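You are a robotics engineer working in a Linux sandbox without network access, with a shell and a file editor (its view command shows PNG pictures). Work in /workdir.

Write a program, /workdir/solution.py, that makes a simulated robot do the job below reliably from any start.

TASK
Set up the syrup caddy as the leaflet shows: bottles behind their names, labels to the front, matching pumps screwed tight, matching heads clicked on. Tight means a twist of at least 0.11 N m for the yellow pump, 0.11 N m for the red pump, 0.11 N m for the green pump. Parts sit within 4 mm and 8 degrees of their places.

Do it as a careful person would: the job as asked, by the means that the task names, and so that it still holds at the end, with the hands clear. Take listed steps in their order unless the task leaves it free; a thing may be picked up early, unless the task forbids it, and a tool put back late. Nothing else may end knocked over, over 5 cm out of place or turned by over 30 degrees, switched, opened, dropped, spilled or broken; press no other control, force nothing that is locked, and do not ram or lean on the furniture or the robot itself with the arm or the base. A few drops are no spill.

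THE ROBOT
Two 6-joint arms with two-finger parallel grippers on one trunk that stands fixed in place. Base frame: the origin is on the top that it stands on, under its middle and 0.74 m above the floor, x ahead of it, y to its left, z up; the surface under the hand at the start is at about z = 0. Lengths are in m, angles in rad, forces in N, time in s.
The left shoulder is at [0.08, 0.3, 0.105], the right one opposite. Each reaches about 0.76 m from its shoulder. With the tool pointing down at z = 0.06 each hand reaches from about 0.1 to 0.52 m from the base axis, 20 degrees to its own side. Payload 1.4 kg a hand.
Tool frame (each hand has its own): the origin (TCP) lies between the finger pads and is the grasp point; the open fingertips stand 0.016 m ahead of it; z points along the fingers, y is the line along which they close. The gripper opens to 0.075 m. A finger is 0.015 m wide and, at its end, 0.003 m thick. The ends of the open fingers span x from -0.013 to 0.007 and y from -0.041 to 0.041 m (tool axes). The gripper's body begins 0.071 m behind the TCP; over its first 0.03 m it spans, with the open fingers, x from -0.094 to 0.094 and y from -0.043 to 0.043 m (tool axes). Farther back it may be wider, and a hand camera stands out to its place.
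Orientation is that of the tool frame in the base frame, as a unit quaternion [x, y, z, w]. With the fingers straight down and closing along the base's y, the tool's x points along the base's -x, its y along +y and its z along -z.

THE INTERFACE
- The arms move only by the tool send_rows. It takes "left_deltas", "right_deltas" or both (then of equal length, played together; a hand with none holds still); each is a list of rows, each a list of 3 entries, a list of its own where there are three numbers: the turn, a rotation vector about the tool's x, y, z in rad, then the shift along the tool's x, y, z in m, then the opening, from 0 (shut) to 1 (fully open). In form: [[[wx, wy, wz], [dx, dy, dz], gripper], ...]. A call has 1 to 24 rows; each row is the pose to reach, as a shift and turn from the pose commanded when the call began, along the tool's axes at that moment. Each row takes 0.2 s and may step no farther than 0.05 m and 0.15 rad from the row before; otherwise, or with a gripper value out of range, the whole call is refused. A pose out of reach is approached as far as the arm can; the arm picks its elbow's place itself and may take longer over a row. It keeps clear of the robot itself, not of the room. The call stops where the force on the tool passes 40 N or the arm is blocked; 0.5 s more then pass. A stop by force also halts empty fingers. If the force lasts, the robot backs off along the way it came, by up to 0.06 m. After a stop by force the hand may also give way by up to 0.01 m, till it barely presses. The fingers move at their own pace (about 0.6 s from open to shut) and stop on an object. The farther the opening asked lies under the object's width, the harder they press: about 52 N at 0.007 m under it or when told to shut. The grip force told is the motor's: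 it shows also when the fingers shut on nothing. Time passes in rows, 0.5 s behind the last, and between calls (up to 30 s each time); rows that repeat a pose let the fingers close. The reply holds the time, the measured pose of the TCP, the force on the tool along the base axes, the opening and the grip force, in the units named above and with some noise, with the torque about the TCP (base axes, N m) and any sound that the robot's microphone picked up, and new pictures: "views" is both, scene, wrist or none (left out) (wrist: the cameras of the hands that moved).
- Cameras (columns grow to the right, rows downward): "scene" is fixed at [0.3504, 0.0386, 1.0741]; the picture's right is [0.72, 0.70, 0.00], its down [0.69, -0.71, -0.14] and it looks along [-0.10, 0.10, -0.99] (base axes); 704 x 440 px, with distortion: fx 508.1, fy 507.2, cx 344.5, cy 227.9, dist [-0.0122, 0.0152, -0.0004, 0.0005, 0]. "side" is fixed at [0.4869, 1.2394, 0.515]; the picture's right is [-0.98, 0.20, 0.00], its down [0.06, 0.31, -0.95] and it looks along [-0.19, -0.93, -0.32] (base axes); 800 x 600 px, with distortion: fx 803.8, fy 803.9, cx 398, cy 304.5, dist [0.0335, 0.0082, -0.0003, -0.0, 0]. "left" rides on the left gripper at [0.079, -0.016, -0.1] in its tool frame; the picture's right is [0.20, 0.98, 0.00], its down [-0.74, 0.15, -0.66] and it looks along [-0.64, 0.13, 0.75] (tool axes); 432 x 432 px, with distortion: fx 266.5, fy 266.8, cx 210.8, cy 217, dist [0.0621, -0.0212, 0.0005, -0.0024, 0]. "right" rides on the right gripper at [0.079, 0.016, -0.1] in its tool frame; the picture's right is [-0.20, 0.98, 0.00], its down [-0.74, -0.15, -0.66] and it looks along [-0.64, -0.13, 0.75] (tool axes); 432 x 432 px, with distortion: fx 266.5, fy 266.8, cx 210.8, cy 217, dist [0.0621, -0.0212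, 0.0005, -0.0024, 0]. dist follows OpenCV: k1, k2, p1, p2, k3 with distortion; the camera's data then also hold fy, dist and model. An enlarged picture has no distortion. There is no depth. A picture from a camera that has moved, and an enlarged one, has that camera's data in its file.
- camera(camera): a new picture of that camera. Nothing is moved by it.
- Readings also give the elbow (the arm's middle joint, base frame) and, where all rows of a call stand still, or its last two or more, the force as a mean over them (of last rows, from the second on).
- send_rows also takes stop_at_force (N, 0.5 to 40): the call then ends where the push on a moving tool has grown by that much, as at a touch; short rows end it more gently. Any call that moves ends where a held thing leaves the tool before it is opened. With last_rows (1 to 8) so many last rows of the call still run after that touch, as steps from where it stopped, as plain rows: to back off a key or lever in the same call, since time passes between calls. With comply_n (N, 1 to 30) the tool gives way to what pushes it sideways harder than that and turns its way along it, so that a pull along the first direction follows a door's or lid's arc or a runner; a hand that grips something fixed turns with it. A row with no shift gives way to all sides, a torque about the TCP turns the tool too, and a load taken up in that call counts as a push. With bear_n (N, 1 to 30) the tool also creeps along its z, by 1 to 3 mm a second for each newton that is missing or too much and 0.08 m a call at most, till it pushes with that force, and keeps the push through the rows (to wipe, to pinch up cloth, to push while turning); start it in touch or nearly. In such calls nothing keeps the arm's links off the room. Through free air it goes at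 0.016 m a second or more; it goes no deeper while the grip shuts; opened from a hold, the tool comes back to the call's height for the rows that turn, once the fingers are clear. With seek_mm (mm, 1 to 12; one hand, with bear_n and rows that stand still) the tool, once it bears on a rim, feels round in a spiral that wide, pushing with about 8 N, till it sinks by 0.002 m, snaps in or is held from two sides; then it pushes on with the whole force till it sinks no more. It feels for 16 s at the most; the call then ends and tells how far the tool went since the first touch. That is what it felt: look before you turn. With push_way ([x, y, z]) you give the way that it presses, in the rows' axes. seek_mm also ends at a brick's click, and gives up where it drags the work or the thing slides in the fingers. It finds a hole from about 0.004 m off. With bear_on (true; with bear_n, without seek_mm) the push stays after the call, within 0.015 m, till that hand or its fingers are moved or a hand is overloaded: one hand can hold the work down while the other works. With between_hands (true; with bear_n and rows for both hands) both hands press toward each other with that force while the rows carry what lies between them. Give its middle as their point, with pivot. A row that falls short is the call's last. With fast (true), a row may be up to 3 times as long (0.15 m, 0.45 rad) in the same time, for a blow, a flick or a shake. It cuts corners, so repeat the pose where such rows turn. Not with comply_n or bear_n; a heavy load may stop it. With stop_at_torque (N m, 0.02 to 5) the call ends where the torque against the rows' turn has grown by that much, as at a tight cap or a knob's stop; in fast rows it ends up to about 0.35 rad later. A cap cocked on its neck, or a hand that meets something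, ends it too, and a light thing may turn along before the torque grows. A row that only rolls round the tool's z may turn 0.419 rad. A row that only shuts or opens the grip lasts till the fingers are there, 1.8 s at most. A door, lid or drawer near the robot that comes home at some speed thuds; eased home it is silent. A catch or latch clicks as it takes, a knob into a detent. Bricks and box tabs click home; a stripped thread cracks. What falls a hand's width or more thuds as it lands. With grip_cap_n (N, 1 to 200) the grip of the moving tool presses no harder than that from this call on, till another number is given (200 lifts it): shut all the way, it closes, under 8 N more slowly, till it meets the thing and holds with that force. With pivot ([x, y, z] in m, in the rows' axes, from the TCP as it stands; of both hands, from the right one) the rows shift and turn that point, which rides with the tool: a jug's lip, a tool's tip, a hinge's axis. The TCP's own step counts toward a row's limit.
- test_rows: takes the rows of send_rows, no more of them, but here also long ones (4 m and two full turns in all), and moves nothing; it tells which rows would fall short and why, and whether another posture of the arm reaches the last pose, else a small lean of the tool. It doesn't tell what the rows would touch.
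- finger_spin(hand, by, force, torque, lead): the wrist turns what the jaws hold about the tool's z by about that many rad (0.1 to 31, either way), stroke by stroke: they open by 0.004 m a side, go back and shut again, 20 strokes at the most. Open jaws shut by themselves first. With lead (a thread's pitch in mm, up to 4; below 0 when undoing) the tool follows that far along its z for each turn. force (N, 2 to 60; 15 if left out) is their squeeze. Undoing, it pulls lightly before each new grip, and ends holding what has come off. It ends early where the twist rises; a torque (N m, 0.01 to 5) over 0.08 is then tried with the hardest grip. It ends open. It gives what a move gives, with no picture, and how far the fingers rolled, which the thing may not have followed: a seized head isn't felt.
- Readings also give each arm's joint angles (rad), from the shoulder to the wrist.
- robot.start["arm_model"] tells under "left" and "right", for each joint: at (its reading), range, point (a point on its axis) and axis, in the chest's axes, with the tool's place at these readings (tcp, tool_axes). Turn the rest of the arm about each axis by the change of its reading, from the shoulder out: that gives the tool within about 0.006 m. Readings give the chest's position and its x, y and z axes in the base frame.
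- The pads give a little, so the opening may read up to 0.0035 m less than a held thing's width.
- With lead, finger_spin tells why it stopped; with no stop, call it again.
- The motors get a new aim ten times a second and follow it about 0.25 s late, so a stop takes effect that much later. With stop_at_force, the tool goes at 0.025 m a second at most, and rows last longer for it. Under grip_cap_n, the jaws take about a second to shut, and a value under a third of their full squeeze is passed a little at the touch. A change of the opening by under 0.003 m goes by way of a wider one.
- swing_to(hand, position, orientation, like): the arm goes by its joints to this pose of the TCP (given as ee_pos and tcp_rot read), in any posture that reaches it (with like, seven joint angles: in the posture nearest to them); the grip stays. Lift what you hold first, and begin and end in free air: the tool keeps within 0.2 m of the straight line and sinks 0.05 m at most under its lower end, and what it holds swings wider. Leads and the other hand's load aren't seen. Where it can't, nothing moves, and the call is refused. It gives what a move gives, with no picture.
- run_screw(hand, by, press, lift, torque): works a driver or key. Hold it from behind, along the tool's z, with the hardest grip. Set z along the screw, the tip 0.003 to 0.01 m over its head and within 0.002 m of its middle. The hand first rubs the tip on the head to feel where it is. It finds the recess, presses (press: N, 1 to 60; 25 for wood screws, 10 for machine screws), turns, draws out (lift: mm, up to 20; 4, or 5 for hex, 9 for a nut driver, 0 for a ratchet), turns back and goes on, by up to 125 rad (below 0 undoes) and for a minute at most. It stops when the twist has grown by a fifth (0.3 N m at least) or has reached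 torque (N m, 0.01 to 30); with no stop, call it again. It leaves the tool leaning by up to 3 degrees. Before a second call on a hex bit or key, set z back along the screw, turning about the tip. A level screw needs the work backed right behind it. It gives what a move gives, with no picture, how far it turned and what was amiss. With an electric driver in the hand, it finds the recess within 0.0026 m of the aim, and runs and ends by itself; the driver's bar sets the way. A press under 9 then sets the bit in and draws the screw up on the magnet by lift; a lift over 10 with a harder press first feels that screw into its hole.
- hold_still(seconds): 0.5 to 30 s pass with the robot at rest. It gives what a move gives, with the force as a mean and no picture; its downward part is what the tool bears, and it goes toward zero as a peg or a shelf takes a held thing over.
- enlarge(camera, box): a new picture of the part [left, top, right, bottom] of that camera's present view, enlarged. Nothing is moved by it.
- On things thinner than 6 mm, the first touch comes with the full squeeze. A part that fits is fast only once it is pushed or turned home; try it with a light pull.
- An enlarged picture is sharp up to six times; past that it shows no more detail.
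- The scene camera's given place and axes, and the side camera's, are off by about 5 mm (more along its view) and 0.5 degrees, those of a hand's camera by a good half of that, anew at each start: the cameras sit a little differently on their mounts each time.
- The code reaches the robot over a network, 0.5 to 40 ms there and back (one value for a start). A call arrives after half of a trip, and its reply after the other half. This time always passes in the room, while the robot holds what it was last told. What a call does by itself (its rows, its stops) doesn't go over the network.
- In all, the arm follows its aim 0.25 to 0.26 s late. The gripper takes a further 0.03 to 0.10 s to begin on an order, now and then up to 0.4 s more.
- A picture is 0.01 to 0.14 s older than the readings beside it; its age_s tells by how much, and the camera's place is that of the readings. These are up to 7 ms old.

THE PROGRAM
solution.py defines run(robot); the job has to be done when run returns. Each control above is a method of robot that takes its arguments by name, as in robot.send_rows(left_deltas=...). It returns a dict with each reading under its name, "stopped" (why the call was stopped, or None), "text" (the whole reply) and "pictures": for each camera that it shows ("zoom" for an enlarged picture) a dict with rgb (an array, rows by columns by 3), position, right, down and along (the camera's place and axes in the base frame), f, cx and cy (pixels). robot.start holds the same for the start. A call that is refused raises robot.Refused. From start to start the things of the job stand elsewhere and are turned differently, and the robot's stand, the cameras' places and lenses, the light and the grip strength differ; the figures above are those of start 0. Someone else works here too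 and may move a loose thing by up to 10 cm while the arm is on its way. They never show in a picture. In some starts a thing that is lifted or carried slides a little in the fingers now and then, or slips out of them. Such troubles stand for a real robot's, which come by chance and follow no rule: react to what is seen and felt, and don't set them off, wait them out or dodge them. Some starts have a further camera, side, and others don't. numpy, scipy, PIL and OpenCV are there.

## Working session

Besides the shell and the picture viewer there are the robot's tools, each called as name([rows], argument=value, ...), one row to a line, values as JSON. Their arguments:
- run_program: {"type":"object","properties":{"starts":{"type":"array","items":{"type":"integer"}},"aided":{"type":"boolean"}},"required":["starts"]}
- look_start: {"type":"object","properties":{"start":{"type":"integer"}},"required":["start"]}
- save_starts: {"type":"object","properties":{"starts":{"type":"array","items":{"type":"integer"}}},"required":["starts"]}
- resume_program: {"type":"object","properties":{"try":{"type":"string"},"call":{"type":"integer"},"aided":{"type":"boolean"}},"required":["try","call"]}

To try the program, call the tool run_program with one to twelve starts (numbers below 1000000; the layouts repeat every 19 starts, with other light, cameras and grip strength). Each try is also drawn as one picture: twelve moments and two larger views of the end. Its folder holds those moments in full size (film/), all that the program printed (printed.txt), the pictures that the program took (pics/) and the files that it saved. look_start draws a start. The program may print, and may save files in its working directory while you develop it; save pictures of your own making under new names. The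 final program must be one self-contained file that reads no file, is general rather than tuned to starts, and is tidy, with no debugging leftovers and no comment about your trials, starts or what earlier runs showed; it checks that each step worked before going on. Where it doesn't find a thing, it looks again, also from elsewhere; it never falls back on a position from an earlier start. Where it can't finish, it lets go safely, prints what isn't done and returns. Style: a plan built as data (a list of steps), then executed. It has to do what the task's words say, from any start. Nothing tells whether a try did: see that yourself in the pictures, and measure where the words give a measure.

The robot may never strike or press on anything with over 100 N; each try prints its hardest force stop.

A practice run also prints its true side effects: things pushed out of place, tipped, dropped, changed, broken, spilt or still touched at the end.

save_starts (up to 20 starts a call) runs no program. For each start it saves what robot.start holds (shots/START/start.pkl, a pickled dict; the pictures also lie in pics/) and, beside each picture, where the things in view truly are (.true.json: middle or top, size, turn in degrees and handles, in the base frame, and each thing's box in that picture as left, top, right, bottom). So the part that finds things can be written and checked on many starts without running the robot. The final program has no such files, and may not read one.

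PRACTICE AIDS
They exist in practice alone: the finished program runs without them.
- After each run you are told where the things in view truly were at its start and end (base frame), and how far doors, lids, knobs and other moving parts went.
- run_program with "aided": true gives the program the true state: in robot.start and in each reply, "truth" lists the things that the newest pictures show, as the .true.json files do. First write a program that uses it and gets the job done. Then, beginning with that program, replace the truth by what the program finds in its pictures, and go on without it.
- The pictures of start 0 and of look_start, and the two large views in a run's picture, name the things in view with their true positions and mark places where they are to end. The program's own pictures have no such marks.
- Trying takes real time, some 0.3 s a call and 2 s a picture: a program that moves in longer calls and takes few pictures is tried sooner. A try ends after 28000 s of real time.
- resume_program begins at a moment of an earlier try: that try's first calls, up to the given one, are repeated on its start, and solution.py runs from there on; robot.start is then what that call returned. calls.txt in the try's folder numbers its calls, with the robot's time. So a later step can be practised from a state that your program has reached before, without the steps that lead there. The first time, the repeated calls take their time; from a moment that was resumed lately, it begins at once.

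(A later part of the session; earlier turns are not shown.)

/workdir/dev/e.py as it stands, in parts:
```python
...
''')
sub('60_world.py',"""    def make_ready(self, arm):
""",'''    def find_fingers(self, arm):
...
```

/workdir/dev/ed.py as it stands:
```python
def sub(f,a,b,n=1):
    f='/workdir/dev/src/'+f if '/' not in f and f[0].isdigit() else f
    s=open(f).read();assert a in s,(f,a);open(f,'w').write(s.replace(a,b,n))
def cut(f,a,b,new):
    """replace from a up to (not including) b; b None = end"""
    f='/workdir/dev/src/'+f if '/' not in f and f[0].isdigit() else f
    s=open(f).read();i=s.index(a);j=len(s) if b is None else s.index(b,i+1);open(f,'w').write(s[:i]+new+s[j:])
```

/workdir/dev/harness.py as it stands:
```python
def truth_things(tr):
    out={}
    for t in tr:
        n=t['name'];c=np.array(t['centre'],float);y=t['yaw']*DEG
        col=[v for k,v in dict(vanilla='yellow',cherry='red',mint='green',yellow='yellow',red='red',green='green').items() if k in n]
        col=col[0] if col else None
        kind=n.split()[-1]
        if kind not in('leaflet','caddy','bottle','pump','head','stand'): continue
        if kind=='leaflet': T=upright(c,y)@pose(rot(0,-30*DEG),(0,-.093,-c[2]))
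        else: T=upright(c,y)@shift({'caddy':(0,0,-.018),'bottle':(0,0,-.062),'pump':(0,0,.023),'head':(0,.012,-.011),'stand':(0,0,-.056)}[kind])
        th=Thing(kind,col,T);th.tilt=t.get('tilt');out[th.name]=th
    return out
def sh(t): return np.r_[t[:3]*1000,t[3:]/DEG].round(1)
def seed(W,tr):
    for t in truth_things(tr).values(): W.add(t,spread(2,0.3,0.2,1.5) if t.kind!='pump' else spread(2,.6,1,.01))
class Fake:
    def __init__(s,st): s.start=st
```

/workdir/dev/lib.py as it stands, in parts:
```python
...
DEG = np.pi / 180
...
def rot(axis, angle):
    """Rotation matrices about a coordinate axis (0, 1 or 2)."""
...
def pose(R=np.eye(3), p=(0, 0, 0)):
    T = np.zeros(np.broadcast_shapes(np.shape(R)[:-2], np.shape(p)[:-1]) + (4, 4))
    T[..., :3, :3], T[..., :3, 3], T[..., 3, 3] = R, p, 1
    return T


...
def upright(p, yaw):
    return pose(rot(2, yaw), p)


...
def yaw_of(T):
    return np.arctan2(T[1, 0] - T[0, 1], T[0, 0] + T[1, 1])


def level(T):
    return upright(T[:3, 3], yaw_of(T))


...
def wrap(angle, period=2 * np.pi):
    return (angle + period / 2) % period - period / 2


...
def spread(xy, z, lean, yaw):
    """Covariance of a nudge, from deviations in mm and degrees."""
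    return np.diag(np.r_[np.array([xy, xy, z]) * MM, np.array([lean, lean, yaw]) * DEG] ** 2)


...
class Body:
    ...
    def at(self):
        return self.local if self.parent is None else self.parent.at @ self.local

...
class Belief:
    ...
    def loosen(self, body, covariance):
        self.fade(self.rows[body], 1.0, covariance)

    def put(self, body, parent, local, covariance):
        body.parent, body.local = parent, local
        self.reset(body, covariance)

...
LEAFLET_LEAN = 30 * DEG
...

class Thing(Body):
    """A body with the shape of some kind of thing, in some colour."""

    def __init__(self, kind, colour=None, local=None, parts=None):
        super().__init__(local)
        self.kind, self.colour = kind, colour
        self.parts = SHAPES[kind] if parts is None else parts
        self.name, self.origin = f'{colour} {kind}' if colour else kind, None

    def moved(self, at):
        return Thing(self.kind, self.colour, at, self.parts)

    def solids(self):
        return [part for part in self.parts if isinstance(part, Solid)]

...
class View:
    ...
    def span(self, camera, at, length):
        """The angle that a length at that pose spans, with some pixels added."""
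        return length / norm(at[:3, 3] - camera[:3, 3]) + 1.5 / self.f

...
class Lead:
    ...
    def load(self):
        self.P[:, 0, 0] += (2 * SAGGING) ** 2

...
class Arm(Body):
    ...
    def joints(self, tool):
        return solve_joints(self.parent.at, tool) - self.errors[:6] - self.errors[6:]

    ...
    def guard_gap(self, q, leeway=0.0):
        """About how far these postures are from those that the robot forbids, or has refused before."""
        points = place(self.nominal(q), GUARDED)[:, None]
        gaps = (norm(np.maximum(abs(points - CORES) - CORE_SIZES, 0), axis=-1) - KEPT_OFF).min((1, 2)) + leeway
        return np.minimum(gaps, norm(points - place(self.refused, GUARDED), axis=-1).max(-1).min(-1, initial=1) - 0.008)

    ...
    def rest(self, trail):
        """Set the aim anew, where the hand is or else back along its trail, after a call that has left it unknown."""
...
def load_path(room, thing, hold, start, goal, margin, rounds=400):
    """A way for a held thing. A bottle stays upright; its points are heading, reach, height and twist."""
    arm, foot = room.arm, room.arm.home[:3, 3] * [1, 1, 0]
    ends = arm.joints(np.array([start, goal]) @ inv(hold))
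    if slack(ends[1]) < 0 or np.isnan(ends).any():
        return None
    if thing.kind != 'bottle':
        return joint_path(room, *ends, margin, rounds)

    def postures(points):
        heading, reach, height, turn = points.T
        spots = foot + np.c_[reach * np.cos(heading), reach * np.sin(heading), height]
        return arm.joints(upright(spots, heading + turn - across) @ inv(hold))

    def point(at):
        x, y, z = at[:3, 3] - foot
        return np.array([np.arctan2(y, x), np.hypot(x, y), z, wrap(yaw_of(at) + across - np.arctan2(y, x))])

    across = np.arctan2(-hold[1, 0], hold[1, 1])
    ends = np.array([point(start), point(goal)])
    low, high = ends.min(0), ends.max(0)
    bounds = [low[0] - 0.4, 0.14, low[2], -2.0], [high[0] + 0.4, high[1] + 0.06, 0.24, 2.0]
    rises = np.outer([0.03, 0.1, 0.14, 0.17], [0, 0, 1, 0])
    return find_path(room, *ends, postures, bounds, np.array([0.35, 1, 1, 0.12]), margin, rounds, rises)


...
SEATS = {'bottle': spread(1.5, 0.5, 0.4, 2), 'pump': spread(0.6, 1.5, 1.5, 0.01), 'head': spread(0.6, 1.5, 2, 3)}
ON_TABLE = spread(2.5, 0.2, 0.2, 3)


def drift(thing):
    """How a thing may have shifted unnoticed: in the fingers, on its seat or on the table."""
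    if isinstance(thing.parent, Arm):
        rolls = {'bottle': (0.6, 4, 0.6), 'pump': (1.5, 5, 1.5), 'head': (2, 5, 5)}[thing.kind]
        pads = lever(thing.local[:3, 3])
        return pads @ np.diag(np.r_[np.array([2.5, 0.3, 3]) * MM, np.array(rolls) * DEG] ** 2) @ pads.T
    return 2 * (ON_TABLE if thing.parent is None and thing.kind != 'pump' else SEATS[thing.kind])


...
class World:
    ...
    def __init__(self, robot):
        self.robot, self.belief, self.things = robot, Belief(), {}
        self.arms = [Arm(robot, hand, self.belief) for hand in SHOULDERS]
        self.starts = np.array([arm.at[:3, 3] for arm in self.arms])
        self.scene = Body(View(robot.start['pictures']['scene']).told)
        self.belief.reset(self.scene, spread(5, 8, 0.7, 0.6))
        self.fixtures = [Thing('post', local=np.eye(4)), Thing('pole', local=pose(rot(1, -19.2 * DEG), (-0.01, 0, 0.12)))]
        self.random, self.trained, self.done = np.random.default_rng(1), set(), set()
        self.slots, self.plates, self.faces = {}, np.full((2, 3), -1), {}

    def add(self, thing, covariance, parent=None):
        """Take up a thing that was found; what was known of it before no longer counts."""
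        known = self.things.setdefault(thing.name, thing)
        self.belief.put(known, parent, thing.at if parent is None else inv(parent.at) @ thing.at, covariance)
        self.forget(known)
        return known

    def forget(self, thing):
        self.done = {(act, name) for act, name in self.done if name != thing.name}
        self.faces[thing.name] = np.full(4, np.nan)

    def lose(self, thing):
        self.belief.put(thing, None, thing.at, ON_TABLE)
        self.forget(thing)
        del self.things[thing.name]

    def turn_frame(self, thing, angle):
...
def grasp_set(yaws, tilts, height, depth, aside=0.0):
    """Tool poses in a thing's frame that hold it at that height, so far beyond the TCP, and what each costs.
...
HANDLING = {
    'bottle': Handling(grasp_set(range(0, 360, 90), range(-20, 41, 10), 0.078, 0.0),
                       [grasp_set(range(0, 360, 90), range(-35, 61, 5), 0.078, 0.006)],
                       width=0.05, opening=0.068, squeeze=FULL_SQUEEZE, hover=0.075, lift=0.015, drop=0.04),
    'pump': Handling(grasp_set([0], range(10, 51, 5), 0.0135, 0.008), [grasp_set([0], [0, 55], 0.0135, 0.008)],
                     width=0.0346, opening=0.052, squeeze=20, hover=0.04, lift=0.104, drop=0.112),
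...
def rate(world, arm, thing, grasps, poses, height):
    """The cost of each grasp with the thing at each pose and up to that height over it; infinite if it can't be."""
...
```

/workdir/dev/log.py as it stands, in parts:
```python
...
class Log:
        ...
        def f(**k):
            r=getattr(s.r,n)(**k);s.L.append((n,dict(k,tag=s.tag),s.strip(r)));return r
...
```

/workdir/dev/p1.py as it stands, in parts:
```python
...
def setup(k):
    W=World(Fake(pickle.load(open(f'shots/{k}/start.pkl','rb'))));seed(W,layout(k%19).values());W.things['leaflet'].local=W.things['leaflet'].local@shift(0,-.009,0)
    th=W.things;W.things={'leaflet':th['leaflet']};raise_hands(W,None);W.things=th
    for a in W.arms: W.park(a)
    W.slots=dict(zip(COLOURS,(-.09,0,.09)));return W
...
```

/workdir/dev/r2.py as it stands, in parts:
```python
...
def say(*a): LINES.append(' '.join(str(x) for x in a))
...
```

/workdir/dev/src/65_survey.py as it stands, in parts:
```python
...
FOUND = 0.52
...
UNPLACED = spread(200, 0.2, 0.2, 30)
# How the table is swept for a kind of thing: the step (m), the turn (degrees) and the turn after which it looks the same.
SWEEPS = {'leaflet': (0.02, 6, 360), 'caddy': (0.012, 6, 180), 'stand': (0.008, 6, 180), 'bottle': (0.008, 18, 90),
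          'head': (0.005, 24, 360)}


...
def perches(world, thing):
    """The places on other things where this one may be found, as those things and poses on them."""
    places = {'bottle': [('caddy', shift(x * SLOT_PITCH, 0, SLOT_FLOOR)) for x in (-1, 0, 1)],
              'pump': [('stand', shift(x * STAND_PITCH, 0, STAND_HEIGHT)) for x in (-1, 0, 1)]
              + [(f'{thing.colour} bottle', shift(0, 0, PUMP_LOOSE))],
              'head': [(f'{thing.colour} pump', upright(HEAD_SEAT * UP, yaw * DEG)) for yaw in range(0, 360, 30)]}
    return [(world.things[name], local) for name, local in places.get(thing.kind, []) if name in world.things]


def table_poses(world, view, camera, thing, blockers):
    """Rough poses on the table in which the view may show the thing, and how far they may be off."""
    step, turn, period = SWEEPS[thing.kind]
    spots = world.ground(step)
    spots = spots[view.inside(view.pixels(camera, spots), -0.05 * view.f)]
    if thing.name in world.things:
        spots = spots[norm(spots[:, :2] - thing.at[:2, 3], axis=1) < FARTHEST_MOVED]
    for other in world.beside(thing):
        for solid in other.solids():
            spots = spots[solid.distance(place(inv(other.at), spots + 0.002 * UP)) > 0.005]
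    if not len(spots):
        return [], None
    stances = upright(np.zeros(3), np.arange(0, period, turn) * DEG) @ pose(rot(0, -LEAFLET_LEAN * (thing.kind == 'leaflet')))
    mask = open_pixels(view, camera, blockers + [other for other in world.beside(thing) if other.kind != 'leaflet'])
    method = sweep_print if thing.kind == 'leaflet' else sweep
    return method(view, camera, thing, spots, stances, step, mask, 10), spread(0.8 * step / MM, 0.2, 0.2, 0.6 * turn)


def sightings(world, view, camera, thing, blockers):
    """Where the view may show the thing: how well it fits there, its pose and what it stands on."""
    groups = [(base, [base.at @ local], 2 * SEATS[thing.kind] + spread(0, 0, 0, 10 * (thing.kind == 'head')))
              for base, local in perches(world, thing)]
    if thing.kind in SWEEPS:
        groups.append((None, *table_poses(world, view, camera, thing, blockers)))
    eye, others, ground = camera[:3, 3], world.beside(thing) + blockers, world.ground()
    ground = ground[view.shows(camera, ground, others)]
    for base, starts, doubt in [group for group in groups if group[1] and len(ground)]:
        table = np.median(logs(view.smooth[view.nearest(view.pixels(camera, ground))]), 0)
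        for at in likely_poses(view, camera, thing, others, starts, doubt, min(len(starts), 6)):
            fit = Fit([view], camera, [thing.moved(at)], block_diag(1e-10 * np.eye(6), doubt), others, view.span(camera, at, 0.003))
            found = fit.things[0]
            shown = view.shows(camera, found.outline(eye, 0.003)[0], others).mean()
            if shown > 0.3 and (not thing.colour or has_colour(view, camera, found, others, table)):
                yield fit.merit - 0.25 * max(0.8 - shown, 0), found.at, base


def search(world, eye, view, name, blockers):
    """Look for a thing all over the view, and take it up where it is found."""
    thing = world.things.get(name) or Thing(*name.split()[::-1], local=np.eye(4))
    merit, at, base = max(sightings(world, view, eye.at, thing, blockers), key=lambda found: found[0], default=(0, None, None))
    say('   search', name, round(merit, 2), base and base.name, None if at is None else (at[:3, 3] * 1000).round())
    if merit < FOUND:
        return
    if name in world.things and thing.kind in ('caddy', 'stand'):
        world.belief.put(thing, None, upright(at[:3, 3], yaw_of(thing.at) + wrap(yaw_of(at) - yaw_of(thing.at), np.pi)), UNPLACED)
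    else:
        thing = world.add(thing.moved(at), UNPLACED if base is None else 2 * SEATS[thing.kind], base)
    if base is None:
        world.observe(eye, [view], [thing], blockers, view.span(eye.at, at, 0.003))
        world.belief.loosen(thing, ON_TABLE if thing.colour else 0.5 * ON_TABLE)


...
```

```bash
cd /workdir/dev; cat > p12.py <<'E'
from p1 import *
np.set_printoptions(precision=0)
W=setup(6);t=W.things['yellow head'];h=HANDLING['head'];print(t.at[:3,3]*1e3,yaw_of(t.at)/DEG)
for arm in W.arms:
  for aside in(0,-.007,.007,-.014,.014):
    Y,Ti=[x.ravel() for x in np.meshgrid(np.r_[-180:180:6],range(-38,49,3))]
    G=grasp_set(np.r_[-180:180:6],range(-38,49,3),.0125,.0135,aside)[0]
    c=rate(W,arm,t,G,t.at[None],.015)[:,0];ok=np.isfinite(c);q=arm.joints(t.at@G)
    print(arm.hand,aside,' '.join('y%d:t%d..%d(g%.0f c%.1f)'%(y,Ti[m].min(),Ti[m].max(),arm.guard_gap(q[m]).max()*1e3,c[m].min()) for y in np.unique(Y[ok]) for m in [ok&(Y==y)]))
o3=pickle.load(open('runs/026_start6/probe3.pkl','rb'))
for x in sorted([x for x in o3 if x[7]>=3 and abs(x[3])<9],key=lambda x:x[1]): print(x[0][0],np.array(x[1:8]))
E
python3 p12.py
```

```text
[134. 225.   0.] -172.0
left 0 
left -0.007 
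left 0.007 
left -0.014 y150:t-17..-14(g1 c1.5) y156:t-17..-8(g3 c1.6) y162:t-8..-2(g-6 c2.0)
left 0.014 
right 0 y-102:t40..40(g-11 c2.1) y-96:t37..40(g-8 c2.1) y-90:t37..40(g-5 c1.9) y-84:t34..43(g0 c1.8) y-78:t34..43(g2 c1.6) y-72:t31..46(g8 c1.5) y-66:t28..46(g9 c1.4) y-60:t31..43(g7 c1.5) y-54:t31..37(g-0 c1.6) y-48:t34..37(g-0 c1.8) y-42:t34..37(g-0 c2.0) y-36:t37..37(g-0 c2.2)
right -0.007 y-84:t34..34(g-7 c2.2) y-78:t31..37(g-2 c1.8) y-72:t31..40(g3 c1.6) y-66:t28..46(g11 c1.5) y-60:t31..37(g0 c1.5) y-54:t34..37(g1 c1.7) y-48:t34..37(g0 c2.0) y-42:t37..37(g-0 c2.1)
right 0.007 y-102:t43..43(g-12 c2.2) y-96:t40..40(g-12 c2.2) y-90:t37..40(g-9 c2.1) y-84:t37..40(g-6 c2.0) y-78:t34..43(g-0 c1.9) y-72:t31..46(g6 c1.7) y-66:t31..46(g8 c1.5) y-60:t31..46(g9 c1.4) y-54:t31..37(g-1 c1.6) y-48:t31..37(g-0 c1.8) y-42:t34..37(g0 c1.9) y-36:t34..37(g1 c2.0)
right -0.014 y-78:t31..31(g-6 c2.2) y-72:t31..37(g2 c1.8) y-66:t28..43(g10 c1.5) y-60:t28..37(g2 c1.5) y-54:t31..37(g2 c1.6) y-48:t37..37(g1 c2.0)
right 0.014 y-90:t40..40(g-12 c2.4) y-84:t40..40(g-9 c2.1) y-78:t37..43(g-2 c2.0) y-72:t31..46(g4 c1.8) y-66:t31..46(g6 c1.7) y-60:t31..46(g8 c1.5) y-54:t31..43(g6 c1.6) y-48:t31..37(g0 c1.7) y-42:t34..37(g1 c1.8) y-36:t34..37(g2 c1.8) y-30:t34..37(g2 c2.0)
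r [-71.  42.  -6. -10.   2.   9.   3.]
r [-69.  43.  -6. -10.   2.  10.   3.]
r [-59.  46.  -5.  10.   1.   9.   3.]
r [-54.  37.  -8. -10.   3.   2.   6.]
r [-53.  35.  -8.   0.   6.  -2.   6.]
r [-52.  34.  -6.   0.   6.  -4.   3.]
r [-52.  36.  -6. -10.   4.   1.   6.]
r [-52.  38.  -6. -10.   2.   2.   9.]
r [-51.  36.  -5.   0.   4.  -1.   3.]
r [-51.  34.  -5. -10.   6.  -3.   3.]
r [-49.  36.   0.  10.   4.  -3.   3.]
r [-47.  34.  -6.  10.   7.  -4.   6.]
r [-46.  32.  -2.   0.   6.  -7.   3.]
r [-44.  35.   7.  10.   5.  -2.   6.]
r [-43.  35.  -0.  10.   6.  -3.   9.]
r [-34.  36.   8.   0.   2.  -1.  12.]
r [-27.  35.   6. -10.   4.  -4.   6.]
r [-14.  34.   9.  10.   3.   1.   6.]
l [146. -14.  -6. -10.   6.  -3.  24.]
l [148. -16.  -3. -10.   4.  -2.  27.]
l [151.  -9.  -6. -10.   6.  -8.  27.]
l [152. -14.  -5. -10.   4.  -1.  27.]
l [156. -13.  -5. -10.   1.  -0.  27.]
l [158.  -2.  -3. -10.   4. -15.  21.]
l [160.  -7.  -7. -10.   1.  -4.  27.]
l [173.  -8.  -3.  10.   2. -16.  15.]
```

```bash
cd /workdir/dev; cat sl.py; ls ../runs | cut -d_ -f1 | uniq -c | tr '\n' ' '; cd ../runs; grep -H TROUBLE 02[345]*/say.txt | cut -c1-150
```

```text
import pickle,glob,sys,numpy as np,re
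np.set_printoptions(precision=0,suppress=True)
for f in sorted(glob.glob('/workdir/runs/%s*/log.pkl'%sys.argv[1])):
    try: L=pickle.load(open(f,'rb'))
    except Exception as e: continue
    last={};grips=0
    for i,(n,k,r) in enumerate(L):
        for h in('left','right'):
            if h+'_opening' not in r: continue
            o=r[h+'_opening'];p=np.array(r[h+'_ee_pos'])
            if h+'_deltas' in k and n=='send_rows':
                g=k[h+'_deltas'][-1][2]*.075
                if h in last:
                    o0,g0,p0=last[h]
                    if g<o-.002 and not g0<o0-.002: pg=p
                    if g==g0 and g0<o0-.002 and(o0-o>.003 or r['stopped'] and 'force' not in r['stopped'] and 'torque' not in r['stopped']):
                        print(f.split('/')[3],i,h,round(o0*1e3),'->',round(o*1e3),'from grip',(p-pg)*1e3,'t',round(r['t']),(r['stopped'] or '')[:70],[l for l in r['text'].split('\n') if l.startswith('heard')])
                last[h]=o,g,p
      1 002       1 003       1 005       1 006       3 007       1 008       1 009       1 010       1 011       1 012       1 013       1 014       1 015       2 016       4 017       2 018      12 019       1 020       1 021      12 022       3 023       8 024      12 025       1 026 024_start53/say.txt:TROUBLE the hand does not get down to the green head
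024_start53/say.txt:TROUBLE the left arm fell short of a pose
024_start53/say.txt:TROUBLE the red head is not where it was thought to be
024_start53/say.txt:TROUBLE the fingers missed the red head
024_start53/say.txt:TROUBLE the left arm fell short of a pose
024_start54/say.txt:TROUBLE the yellow head is not where it was thought to be
024_start54/say.txt:TROUBLE no hand can take the red head
024_start54/say.txt:TROUBLE the left arm was stopped: stopped in row 10 (left hand): the held thing left the tool; the commanded pose is now the measu
024_start54/say.txt:TROUBLE no hand can take the red head
024_start54/say.txt:TROUBLE no hand can take the red head
024_start54/say.txt:TROUBLE no hand can take the red head
024_start54/say.txt:TROUBLE no hand can take the red head to its place
024_start54/say.txt:TROUBLE no hand can take the red head to its place
024_start54/say.txt:TROUBLE no hand can take the red head to its place
024_start54/say.txt:TROUBLE no hand can take the red head to its place
024_start57/say.txt:TROUBLE no hand gets a view of the yellow bottle
024_start58/say.txt:TROUBLE the right arm fell short of a pose
024_start63/say.txt:TROUBLE the yellow head has not been found
024_start63/say.txt:TROUBLE no hand can take the yellow head
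024_start63/say.txt:TROUBLE no hand can take the yellow head
024_start63/say.txt:TROUBLE no hand can take the yellow head
024_start63/say.txt:TROUBLE no hand can take the yellow head
024_start63/say.txt:TROUBLE no hand can take the yellow head to its place
024_start63/say.txt:TROUBLE no hand can take the yellow head to its place
024_start63/say.txt:TROUBLE no hand can take the yellow head to its place
024_start63/say.txt:TROUBLE no hand can take the yellow head to its place
025_start62/say.txt:TROUBLE the green bottle does not sit right
025_start65/say.txt:TROUBLE no hand gets a view of the caddy
025_start66/say.txt:TROUBLE the yellow head is not where it was thought to be
025_start69/say.txt:TROUBLE the left arm was stopped: stopped in row 9 (left hand): the held thing left the tool; the commanded pose is now the measur
025_start69/say.txt:TROUBLE the green bottle is not where it was thought to be
025_start70/say.txt:TROUBLE the yellow head is not where it was thought to be
025_start73/say.txt:TROUBLE the red head is not where it was thought to be
025_start82/say.txt:TROUBLE no hand can take the yellow head
025_start82/say.txt:TROUBLE no hand can take the yellow head
025_start82/say.txt:TROUBLE no hand can take the yellow head
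025_start82/say.txt:TROUBLE no hand can take the yellow head
025_start82/say.txt:TROUBLE no hand can take the yellow head
025_start82/say.txt:TROUBLE no hand can take the yellow head to its place
025_start82/say.txt:TROUBLE the green head is not where it was thought to be
025_start82/say.txt:TROUBLE no hand can take the yellow head to its place
025_start82/say.txt:TROUBLE no hand can take the yellow head to its place
025_start82/say.txt:TROUBLE no hand can take the yellow head to its place
025_start82/say.txt:TROUBLE no hand can take the yellow head to its place
```

```bash
cd /workdir/dev; (python3 sl.py 019; python3 sl.py 02) | cut -c1-200; grep -n -B3 -A14 "held thing left" ../runs/024_start54/say.txt | cut -c1-170; tail -1 ../runs/024_start54/say.txt
```

```text
022_start55 139 left 50 -> 0 from grip [-48.  22.  61.] t 174 stopped in row 12 (left hand): the held thing left the tool; the comma []
024_start54 99 left 23 -> 15 from grip [80. 17. 49.] t 98 stopped in row 10 (left hand): the held thing left the tool; the comma []
025_start69 38 left 50 -> 41 from grip [-54. -34.  65.] t 68 stopped in row 9 (left hand): the held thing left the tool; the comman []
31- #90 [-0.1 0.9 -1.9] c76 f84 | yh[0.96 0.96 0.96] d[-0.3 1.3 0.1 -0.1 0.1 -2.1] e[-14.8 4.2 -0 1.1]
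32- #93 [0.6 0.6 -1.2] c74 f84 | yh[0.95 0.96] d[0.1 -0.3 0 0.1 0 -0.2] e[-14.7 3.9 -0 0.9]
33- #98 [-0.4 0.2 -0.1] c76 f91 | yh[0.69 0.87 0.82 0.64] d[3.9 0.2 1 0.4 0.8 1.2] e[-14.5 4.1 0.7 -28 ]
34:TROUBLE the left arm was stopped: stopped in row 10 (left hand): the held thing left the tool; the commanded pose is now the measured one
35- search leaflet 0.94 None [460 -7 0]
36- search yellow head 0.75 None [168 214 0]
37-STEP get the red head within reach 109
38-TROUBLE no hand can take the red head
39- search leaflet 0.94 None [460 -8 -0]
40-STEP get the yellow head within reach 115
41- #144 [-0 -0.3 -0.5] c64 f57 | yh[0.87 0.85] d[1.5 -1 0.1 -0 0.1 -1.7] e[-12.9 2.6 0.3 1.3]
42- #147 [0.3 -0.2 -0 ] c58 f66 | yh[0.88 0.89] d[0 -0.1 0.1 -0 0 0.1] e[-12.9 2.5 0.5 1.3]
43- #153 [-0.2 0.1 -0 ] c65 f75 | yh[0.75 0.78 0.78 0.81] d[-1.8 -0 -1 -0 0.2 -0 ] e[-13.7 1.5 1.6 -15.7]
44- #156 [-0.4 0.6 -0.2] c47 f72 | yh[0.44 0.83 0.86 0.84] d[1.4 -0.1 0.3 -0.1 2.8 1.3] e[-13.8 6.4 4 -16.8]
45- #163 [-0.1 0.9 -0.4] c78 f61 | yh[0.92 0.92 0.63 0.61] d[0.4 -1.4 0.2 -0 0.1 17.2] e[-13.3 4.9 0.2 0.2]
46-STEP get the red head within reach 164
47-TROUBLE no hand can take the red head
48- search leaflet 0.95 None [459 -7 0]
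 search leaflet 0.94 None [458 -7 0]
```

```bash
cd /workdir/runs; grep -B9 -A8 "does not sit right" 025_start62/say.txt | cut -c1-170; echo; grep -B12 -A8 "no hand gets" 025_start65/say.txt | cut -c1-150; cat ../dev/src/35_reading.py
```

```text
 #169 [-0.5 -1.6 -2.4] f99 | gb[0.79 0.79 0.80 0.79] d[-0.1 0.1 0 -0.1 0 -0 ] e[5 0.1 0.1 89.4]
 #172 [-0 -0.6 -0.3] f98 | gb[0.71 0.76 0.71 0.71] d[-0 0 0 0 0 -0] e[5 0.2 0.1 89.4]
 #178 [0 0 0] f98 | gb[0.74 0.78 0.78 0.71] d[-0.2 -0 -0 -0.1 0.3 0.2] e[5.4 0.3 0.8 89.5]
 #182 [-1 -0.6 0.7] s78 rp54 f95 | gb[0.68 0.71 0.67 0.64] d[-0.1 -0.1 -0.1 0 -0.1 -0 ] e[6.5 -0.9 -0.3 89.5] c[0.89 0.93 0.93 0.93] d[0.1 0.1 -0 -0 -0 -0 ] e[5.4 -0.1 -0
 #188 [-0.3 -0.4 0.3] s79 yb46 rp50 f97 | gb[0.71 0.60 0.66 0.71] d[-0 0.2 -0 0 -0 0.1] e[5.8 0.6 -0.3 89.5] c[0.91 0.93 0.93 0.93] d[0 0 -0 0 -0 -0] e[5.5 -0 -0.5 -0.2]
 #198 [0.6 -0.2 0.5] c98 s81 rb89 yb83 rp57 f99 | gb[0.74 0.77 0.76 0.77] d[-1.2 -0.9 0.5 -0.2 -0.1 0.4] e[7.1 0.8 -0.3 90.3]
 #201 [-0.3 0 0.4] c75 s90 rb78 yb70 gp91 rp83 f99 | gb[0.70 0.78 0.78 0.79] d[1.1 -0.4 0.4 -0 0.1 -1.1] e[6.3 0.4 0.1 89.1]
 #204 [-0.7 0.3 -0.2] c74 s81 rb78 yb42 gp87 rp82 yp84 f85 | gb[0.76 0.82 0.81] d[0.2 -0.1 0.2 -0.1 0.1 -0 ] e[6.1 0.3 0.3 89.1]
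 #208 [-0.2 -0.1 0.6] c97 s78 rb91 gp77 rp81 gh100 f97 | gb[0.75 0.79 0.76 0.79] d[-0.3 0.4 -0.1 0.1 -0 0.4] e[6.8 -0.1 0.2 89.6]
TROUBLE the green bottle does not sit right
 search leaflet 0.97 None [480 -19 0]
STEP stand the green bottle behind its name 221
 #224 [0.1 -0.5 -0.7] c58 s81 rb72 yb80 gp98 rp100 rh91 f99 | gb[0.75 0.87 0.87 0.87] d[-0.4 -1.8 -0.1 -0.5 0.1 0.4] e[5.6 1.7 0.2 0.1]
 #227 [0.1 0.1 0.6] c88 s76 rb59 gp95 rh83 yh0 f84 | gb[0.59 0.83 0.83 0.83] d[0.7 0.4 0 -0.3 -0.3 -0.2] e[5.4 0.7 0.2 -0 ]
 #232 [0.3 -0.9 -0.3] c95 s87 rb79 yb33 gp100 rh80 f90 | gb[0.64 0.69 0.69 0.71] d[-1.3 0.1 -1.8 -0.3 -1.1 -0.3] e[5.9 0.5 1.3 -0.3]
 #235 [-0.2 0.1 -1.1] s82 rp68 yh86 f89 | gb[0.53 0.62 0.73 0.55] d[-0.8 -0.3 2.9 0.2 -0.4 -0.1] e[5 0.4 0.4 -0.3] c[0.54 0.66 0.66 0.67] d[0.3 1.9 -0.2 0.1 -0.2 0.2] e[6
 #240 [0.3 -0 0.2] s86 gp100 rp85 yh97 f96 | gb[0.72 0.72 0.72 0.72] d[-0 0 0.1 -0 0 -0 ] e[6.2 -1.4 0.5 0.5] c[0.89 0.77 0.66 0.67] d[-0.5 -1 -0.1 0 -0.1 -0.1] e[5.7 1 -
 #250 [-0.2 0.2 0.4] c97 s85 rb79 yb88 gp100 rp94 yh76 f99 | gb[0.83 0.85 0.85 0.89] d[-1 -0.3 0.7 -0 -0.2 0.6] e[5.6 0.3 -0.6 0.4]

 search green head 0.99 None [47 98 0]
 search red head 0.99 None [89 -54 0]
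 search yellow head 0.71 None [105 20 0]
STEP read the names on the caddy 15
 fingers 0.98 {'fingers': np.float64(0.9864864864864865)}
 #18 [-5.2 3.9 2.7] c74 s70 gb44 rb79 yb63 rp89 f98 | 
 #21 [3.9 -1.5 0.5] c89 s0 gb59 rb54 yb82 f96 | 
 #24 [0.8 0.4 -1.3] c90 s87 gb69 rb82 yb81 gp62 rp79 rh100 yh82 f85 | 
 #28 [-0.2 -1 -1.1] s92 gb74 rb71 yb92 f78 | c[0.56 0.61 0.61 0.61] d[0.1 0.3 -0 0 -0 0 ] e[-2 1.6 -0 180 ]
 #32 [0 -0.4 -0.1] s68 rb88 gp95 rp98 yp82 gh96 rh100 f96 | c[0.70 0.79 0.79 0.59] d[-0.7 -0.6 -0.1 0 -0.1 0.6] e[-2.7 1 -0.1 -179.4]
 #36 [-0.7 0 -0.4] s96 gb71 rb71 yb86 rp30 f83 | c[0.51 0.60 0.60 0.60] d[0.1 1.6 -0.1 -0.1 -0.2 -0.8] e[-2.6 2.6 -0.2 179.8]
 #39 [-0.7 -1.6 0.8] s84 gb76 rb76 yb77 rp80 f91 | c[0.82 0.84 0.84 0.84] d[-0.5 -0.9 0.1 -0.1 -0 0.1] e[-3 1.7 -0.1 179.9]
TROUBLE no hand gets a view of the caddy
 search leaflet 0.97 None [498 11 0]
STEP read the names on the caddy 52
 #54 [1 1.1 -0.3] s61 gb75 rb84 yb80 gp65 rp89 yp81 rh33 yh25 f97 | c[0.63 0.53 0.53 0.67] d[0.1 -0.2 0.1 -0.1 -0 0.1] e[-3 1.8 -0 179.9]
STEP get the yellow head within reach 55
 #79 [2.6 -3.4 -0.3] c92 s88 rh99 f97 | yh[0.91 0.92 0.92 0.92] d[0.3 1.9 0.2 0 0.1 -0.8] e[-3.3 0.9 0.5 -0.4]
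 #82 [0.8 -0.1 -0.5] c91 s69 rh100 f97 | yh[0.82 0.79 0.79] d[-0 -0.1 0.1 -0 -0 0.1] e[-3.3 0.9 0.6 -0.3]
 #89 [-0.5 -0.1 -0.4] c99 s83 rh100 f80 | yh[0.83 0.89 0.95 0.89] d[1.8 -0.1 -1.6 0.8 0.8 -0.9] e[-3.6 2.1 2 0.1]
 #93 [-1 -1.5 0.1] c72 f80 | yh[0.97 0.98 0.98 0.98] d[0.1 0 -0.1 -0.1 0.1 -0.1] e[-3.5 2.3 2.4 0.2]


# ---------------------------------------------------------------- reading labels and names

LABELLED, BLANK = 0.25, 0.15
HUES = np.array([[0.25, 1.0], [1.15, 0.15], [-0.55, 0.45], [0.05, 0.05]])
TINTS = np.array([[0.15, 0.99], [0.98, -0.17], [-0.93, 0.37]])


def face_colours(views, camera, at, depth, xs, zs, others):
    """The colours on a grid (mm) over the face toward -y of a frame, or None if the views don't show it well."""
    x, z = np.meshgrid(xs, zs)
    points = place(at, np.c_[x.ravel(), np.full(x.size, -depth), z.ravel()] * MM)
    view, eye = sharpest_view(views, camera, points.mean(0)), camera[:3, 3]
    pixels = view.pixels(camera, points)
    if unit(eye - points.mean(0)) @ -at[:3, 1] < 0.25 or norm(pixels[-len(xs)] - pixels[0]) < 0.35 * np.ptp(zs):
        return None
    if (view.inside(pixels) & ~hidden(eye, points, others, 0.002)).mean() < 0.85:
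        return None
    return logs(view.sample(pixels.reshape(*x.shape, 2)))


def label_score(views, camera, bottle, face, others):
    """How much a face of the bottle looks like a white field between two coloured bands; nan if it isn't seen."""
    at = bottle.at @ pose(rot(2, face * np.pi / 2))
    colours = face_colours(views, camera, at, 25, np.arange(-14, 15, 2), np.arange(30, 76), others)
    if colours is None:
        return np.nan
    tone = np.convolve(np.median(colours @ PAINT_AXES[COLOURS.index(bottle.colour)], 1), np.ones(3) / 3, 'same')
    slips = np.arange(-3, 4)
    return np.minimum(tone[6 + slips] - tone[13 + slips], tone[40 + slips] - tone[33 + slips]).max()


def hue_of(colours):
    """The index of the nearest of the three colours and grey, for logarithms of red, green and blue."""
    return norm(-np.diff(colours)[..., None, :] - HUES, axis=-1).argmin(-1)


def has_colour(view, camera, thing, others, table):
    """Whether the thing's own colour, rather than another or the table's, lies just inside its outline."""
    points, normals, paints, *_ = thing.outline(camera[:3, 3], 0.002, others)
    pixels = view.pixels(camera, (points - 0.0025 * normals)[paints < len(COLOURS)])
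    pixels = pixels[view.inside(pixels)]
    if not len(pixels):
        return False
    tints = (np.diff(table) - np.diff(logs(view.sample(pixels[None])[0]))) @ TINTS.T
    shares = np.bincount(tints.argmax(1), tints.max(1) > 0.17, len(COLOURS)) / len(pixels)
    return COLOURS[shares.argmax()] == thing.colour and shares.max() > 0.25


def plate_colours(views, camera, caddy, side, others):
    """What each of the three places for a name shows on one long side of the caddy: a hue, or -1 if it isn't seen."""
    at = caddy.at @ pose(rot(2, side * np.pi))
    found = [face_colours(views, camera, at, 40, np.arange(-32, 33, 4) + x, np.arange(12, 31, 2), others) for x in (-90, 0, 90)]
    return np.array([-1 if colours is None else np.bincount(hue_of(colours).ravel()).argmax() for colours in found])
```

```bash
cd /workdir/dev; cat ed.py build.py; cp -r src src_v1; cat > e1.py <<'E'
from ed import *
# stances
sub('20_shapes', '''

class Thing(Body):
    """A body with the shape of some kind of thing, in some colour."""
''', '''
# How things rest on the table after a fall, each about the point where it is best taken.
FALLEN = {
    'lying bottle': pose(rot(1, 90 * DEG), (-0.066, 0, 0.0246)),
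    'lying pump': pose(rot(1, 81 * DEG), (-0.0133, 0, 0.0171)),
    'left-side head': pose(rot(0, 13 * DEG) @ rot(1, 90 * DEG), (-0.0104, 0, 0.0119)),
    'right-side head': pose(rot(0, 13 * DEG) @ rot(1, -90 * DEG), (0.0104, 0, 0.0119)),
    'upturned head': pose(rot(1, 180 * DEG), (0, 0, 0.0208)),
}


class Thing(Body):
    """A body with the shape of some kind of thing, in some colour; its stance is its kind unless it has fallen."""
''')
sub('20_shapes', '''        self.kind, self.colour = kind, colour
''', '''        self.kind, self.colour, self.stance = kind, colour, kind
''')
sub('20_shapes', '''    def solids(self):
''', '''    def rest(self):
        """Its pose when it rests on the table's origin."""
        return FALLEN.get(self.stance, np.eye(4))

    def resting(self, at):
        """That pose of it, rid of any lean that its stance doesn't have."""
        return level(at @ inv(self.rest())) @ self.rest()

    def solids(self):
''')
sub('20_shapes', '''    def moved(self, at):
        return Thing(self.kind, self.colour, at, self.parts)
''', '''    def moved(self, at, stance=None):
        twin = Thing(self.kind, self.colour, at, self.parts)
        twin.stance = stance or self.stance
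        return twin
''')
# paths
sub('50_paths', "    if thing.kind != 'bottle':\n", "    if thing.stance != 'bottle':\n")
sub('50_paths', 'A bottle stays upright; its', 'An upright bottle stays so; its')
# world
sub('60_world', '''    return 2 * (ON_TABLE if thing.parent is None and thing.kind != 'pump' else SEATS[thing.kind])
''', '''    if thing.stance in FALLEN:
        return 2 * ASKEW
    return 2 * (ON_TABLE if thing.parent is None and thing.kind != 'pump' else SEATS[thing.kind])
''')
sub('60_world', '''ON_TABLE = spread(2.5, 0.2, 0.2, 3)
''', '''ON_TABLE = spread(2.5, 0.2, 0.2, 3)
ASKEW = spread(2.5, 0.5, 2, 4)
''')
sub('60_world', '''        self.random, self.trained, self.done = np.random.default_rng(1), set(), set()
''', '''        self.random, self.trained, self.done, self.lost = np.random.default_rng(1), set(), set(), set()
''')
sub('60_world', '''        self.forget(known)
''', '''        known.stance = thing.stance
        self.forget(known)
''')
sub('60_world', '''        del self.things[thing.name]
''', '''        self.lost.add(self.things.pop(thing.name).name)
''')
# survey
sub('65_survey', '''# How the table is swept for a kind of thing: the step (m), the turn (degrees) and the turn after which it looks the same.
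''', '''# How the table is swept for each stance: the step (m), the turn (degrees) and the turn after which it looks the same.
''')
sub('65_survey', '''          'head': (0.005, 24, 360)}
''', '''          'head': (0.005, 24, 360), 'lying bottle': (0.008, 10, 360), 'lying pump': (0.006, 10, 360),
          'left-side head': (0.005, 20, 360), 'right-side head': (0.005, 20, 360), 'upturned head': (0.005, 24, 360)}
''')
sub('65_survey', "SWEEPS[thing.kind]", "SWEEPS[thing.stance]")
sub('65_survey', '''    stances = upright(np.zeros(3), np.arange(0, period, turn) * DEG) @ pose(rot(0, -LEAFLET_LEAN * (thing.kind == 'leaflet')))
''', '''    rest = pose(rot(0, -LEAFLET_LEAN)) if thing.kind == 'leaflet' else thing.rest()
    stances = upright(np.zeros(3), np.arange(0, period, turn) * DEG) @ rest
''')
sub('65_survey', '''              for base, local in perches(world, thing)]
    if thing.kind in SWEEPS:
''', '''              for base, local in perches(world, thing)]
    if thing.stance in SWEEPS:
''')
sub('65_survey', "places.get(thing.kind, [])", "places.get(thing.stance, [])")
sub('65_survey', "its pose and what it stands on", "the thing in that pose and what it stands on")
sub('65_survey', "0), found.at, base", "0), found, base")
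cut('65_survey', "    merit, at, base = max(", "    if base is None:\n        world.observe", '''    stances = [thing.kind] + [stance for stance in FALLEN if stance.endswith(thing.kind) and name in world.lost]
    seen = [each for stance in stances for each in sightings(world, view, eye.at, thing.moved(thing.at, stance), blockers)]
    say('   search', name, [(f.stance, round(m, 2), b and b.name, (f.at[:3, 3] * 1000).round()) for s in stances for m, f, b in sorted([e for e in seen if e[1].stance == s], key=lambda e: -e[0])[:1]])
    merit, found, base = max(seen, key=lambda each: each[0], default=(0, None, None))
    if merit < FOUND:
        return
    if name in world.things and thing.kind in ('caddy', 'stand'):
        yaw = yaw_of(thing.at) + wrap(yaw_of(found.at) - yaw_of(thing.at), np.pi)
        world.belief.put(thing, None, upright(found.at[:3, 3], yaw), UNPLACED)
    else:
        thing = world.add(found, UNPLACED if base is None else 2 * SEATS[thing.kind], base)
''')
sub('65_survey', "view.span(eye.at, at, 0.003))\n        world.belief.loosen(thing, ON_TABLE if", "view.span(eye.at, found.at, 0.003))\n        world.belief.loosen(thing, drift(thing) / 2 if")
E
python3 e1.py; grep -n "HANDLING\[" src/*.py | wc -l; tail -22 src/65_survey.py | head -0; grep -n -A22 "^def search" src/65_survey.py
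```

```text
def sub(f,a,b,n=1):
    f='/workdir/dev/src/'+f if '/' not in f and f[0].isdigit() else f
    s=open(f).read();assert a in s,(f,a);open(f,'w').write(s.replace(a,b,n))
def cut(f,a,b,new):
    """replace from a up to (not including) b; b None = end"""
    f='/workdir/dev/src/'+f if '/' not in f and f[0].isdigit() else f
    s=open(f).read();i=s.index(a);j=len(s) if b is None else s.index(b,i+1);open(f,'w').write(s[:i]+new+s[j:])
import glob,sys
def source(upto='99'):
    return ''.join(open(f).read() for f in sorted(glob.glob('/workdir/dev/src/*.py')) if f.split('/')[-1][:2]<=upto)
if __name__=='__main__':
    s=source()
    open('/workdir/dev/lib.py','w').write(s)
    for f in sys.argv[1:]: s+='\n'+open('/workdir/dev/'+f).read()
    open('/workdir/solution.py','w').write(s)
11
70:def search(world, eye, view, name, blockers):
71-    """Look for a thing all over the view, and take it up where it is found."""
72-    thing = world.things.get(name) or Thing(*name.split()[::-1], local=np.eye(4))
73-    merit, at, base = max(sightings(world, view, eye.at, thing, blockers), key=lambda found: found[0], default=(0, None, None))
74-    say('   search', name, round(merit, 2), base and base.name, None if at is None else (at[:3, 3] * 1000).round())
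75-    if merit < FOUND:
76-        return
77-    if name in world.things and thing.kind in ('caddy', 'stand'):
78-        world.belief.put(thing, None, upright(at[:3, 3], yaw_of(thing.at) + wrap(yaw_of(at) - yaw_of(thing.at), np.pi)), UNPLACED)
79-    else:
80-        thing = world.add(thing.moved(at), UNPLACED if base is None else 2 * SEATS[thing.kind], base)
81-    if base is None:
82-        world.observe(eye, [view], [thing], blockers, view.span(eye.at, at, 0.003))
83-        world.belief.loosen(thing, ON_TABLE if thing.colour else 0.5 * ON_TABLE)
84-
85-
86-def out_of_place(world, eye, view, blockers):
87-    """The things that the view should show and doesn't."""
88-    things = world.in_view(eye, view, [thing for thing in world.things.values() if thing.kind != 'leaflet'], blockers)
89-    missed = []
90-    for thing in things:
91-        others = [other for other in world.things.values() if other is not thing] + blockers
92-        doubt = world.belief.doubt([eye, thing]) + block_diag(np.zeros((6, 6)), spread(1.5, 0.3, 0.3, 2))Traceback (most recent call last):
  File "/workdir/dev/e1.py", line 3, in <module>
    sub('20_shapes', '''
    ~~~^^^^^^^^^^^^^^^^^
    
    
    ...<14 lines>...
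        """A body with the shape of some kind of thing, in some colour; its stance is its kind unless it has fallen."""
        ^^^^^^^^^^^^^^^^^^^^^^^^^^^^^^^^^^^^^^^^^^^^^^^^^^^^^^^^^^^^^^^^^^^^^^^^^^^^^^^^^^^^^^^^^^^^^^^^^^^^^^^^^^^^^^^
    ''')
    ^^^^
  File "/workdir/dev/ed.py", line 3, in sub
    s=open(f).read();assert a in s,(f,a);open(f,'w').write(s.replace(a,b,n))
      ~~~~^^^
FileNotFoundError: [Errno 2] No such file or directory: '/workdir/dev/src/20_shapes'
```

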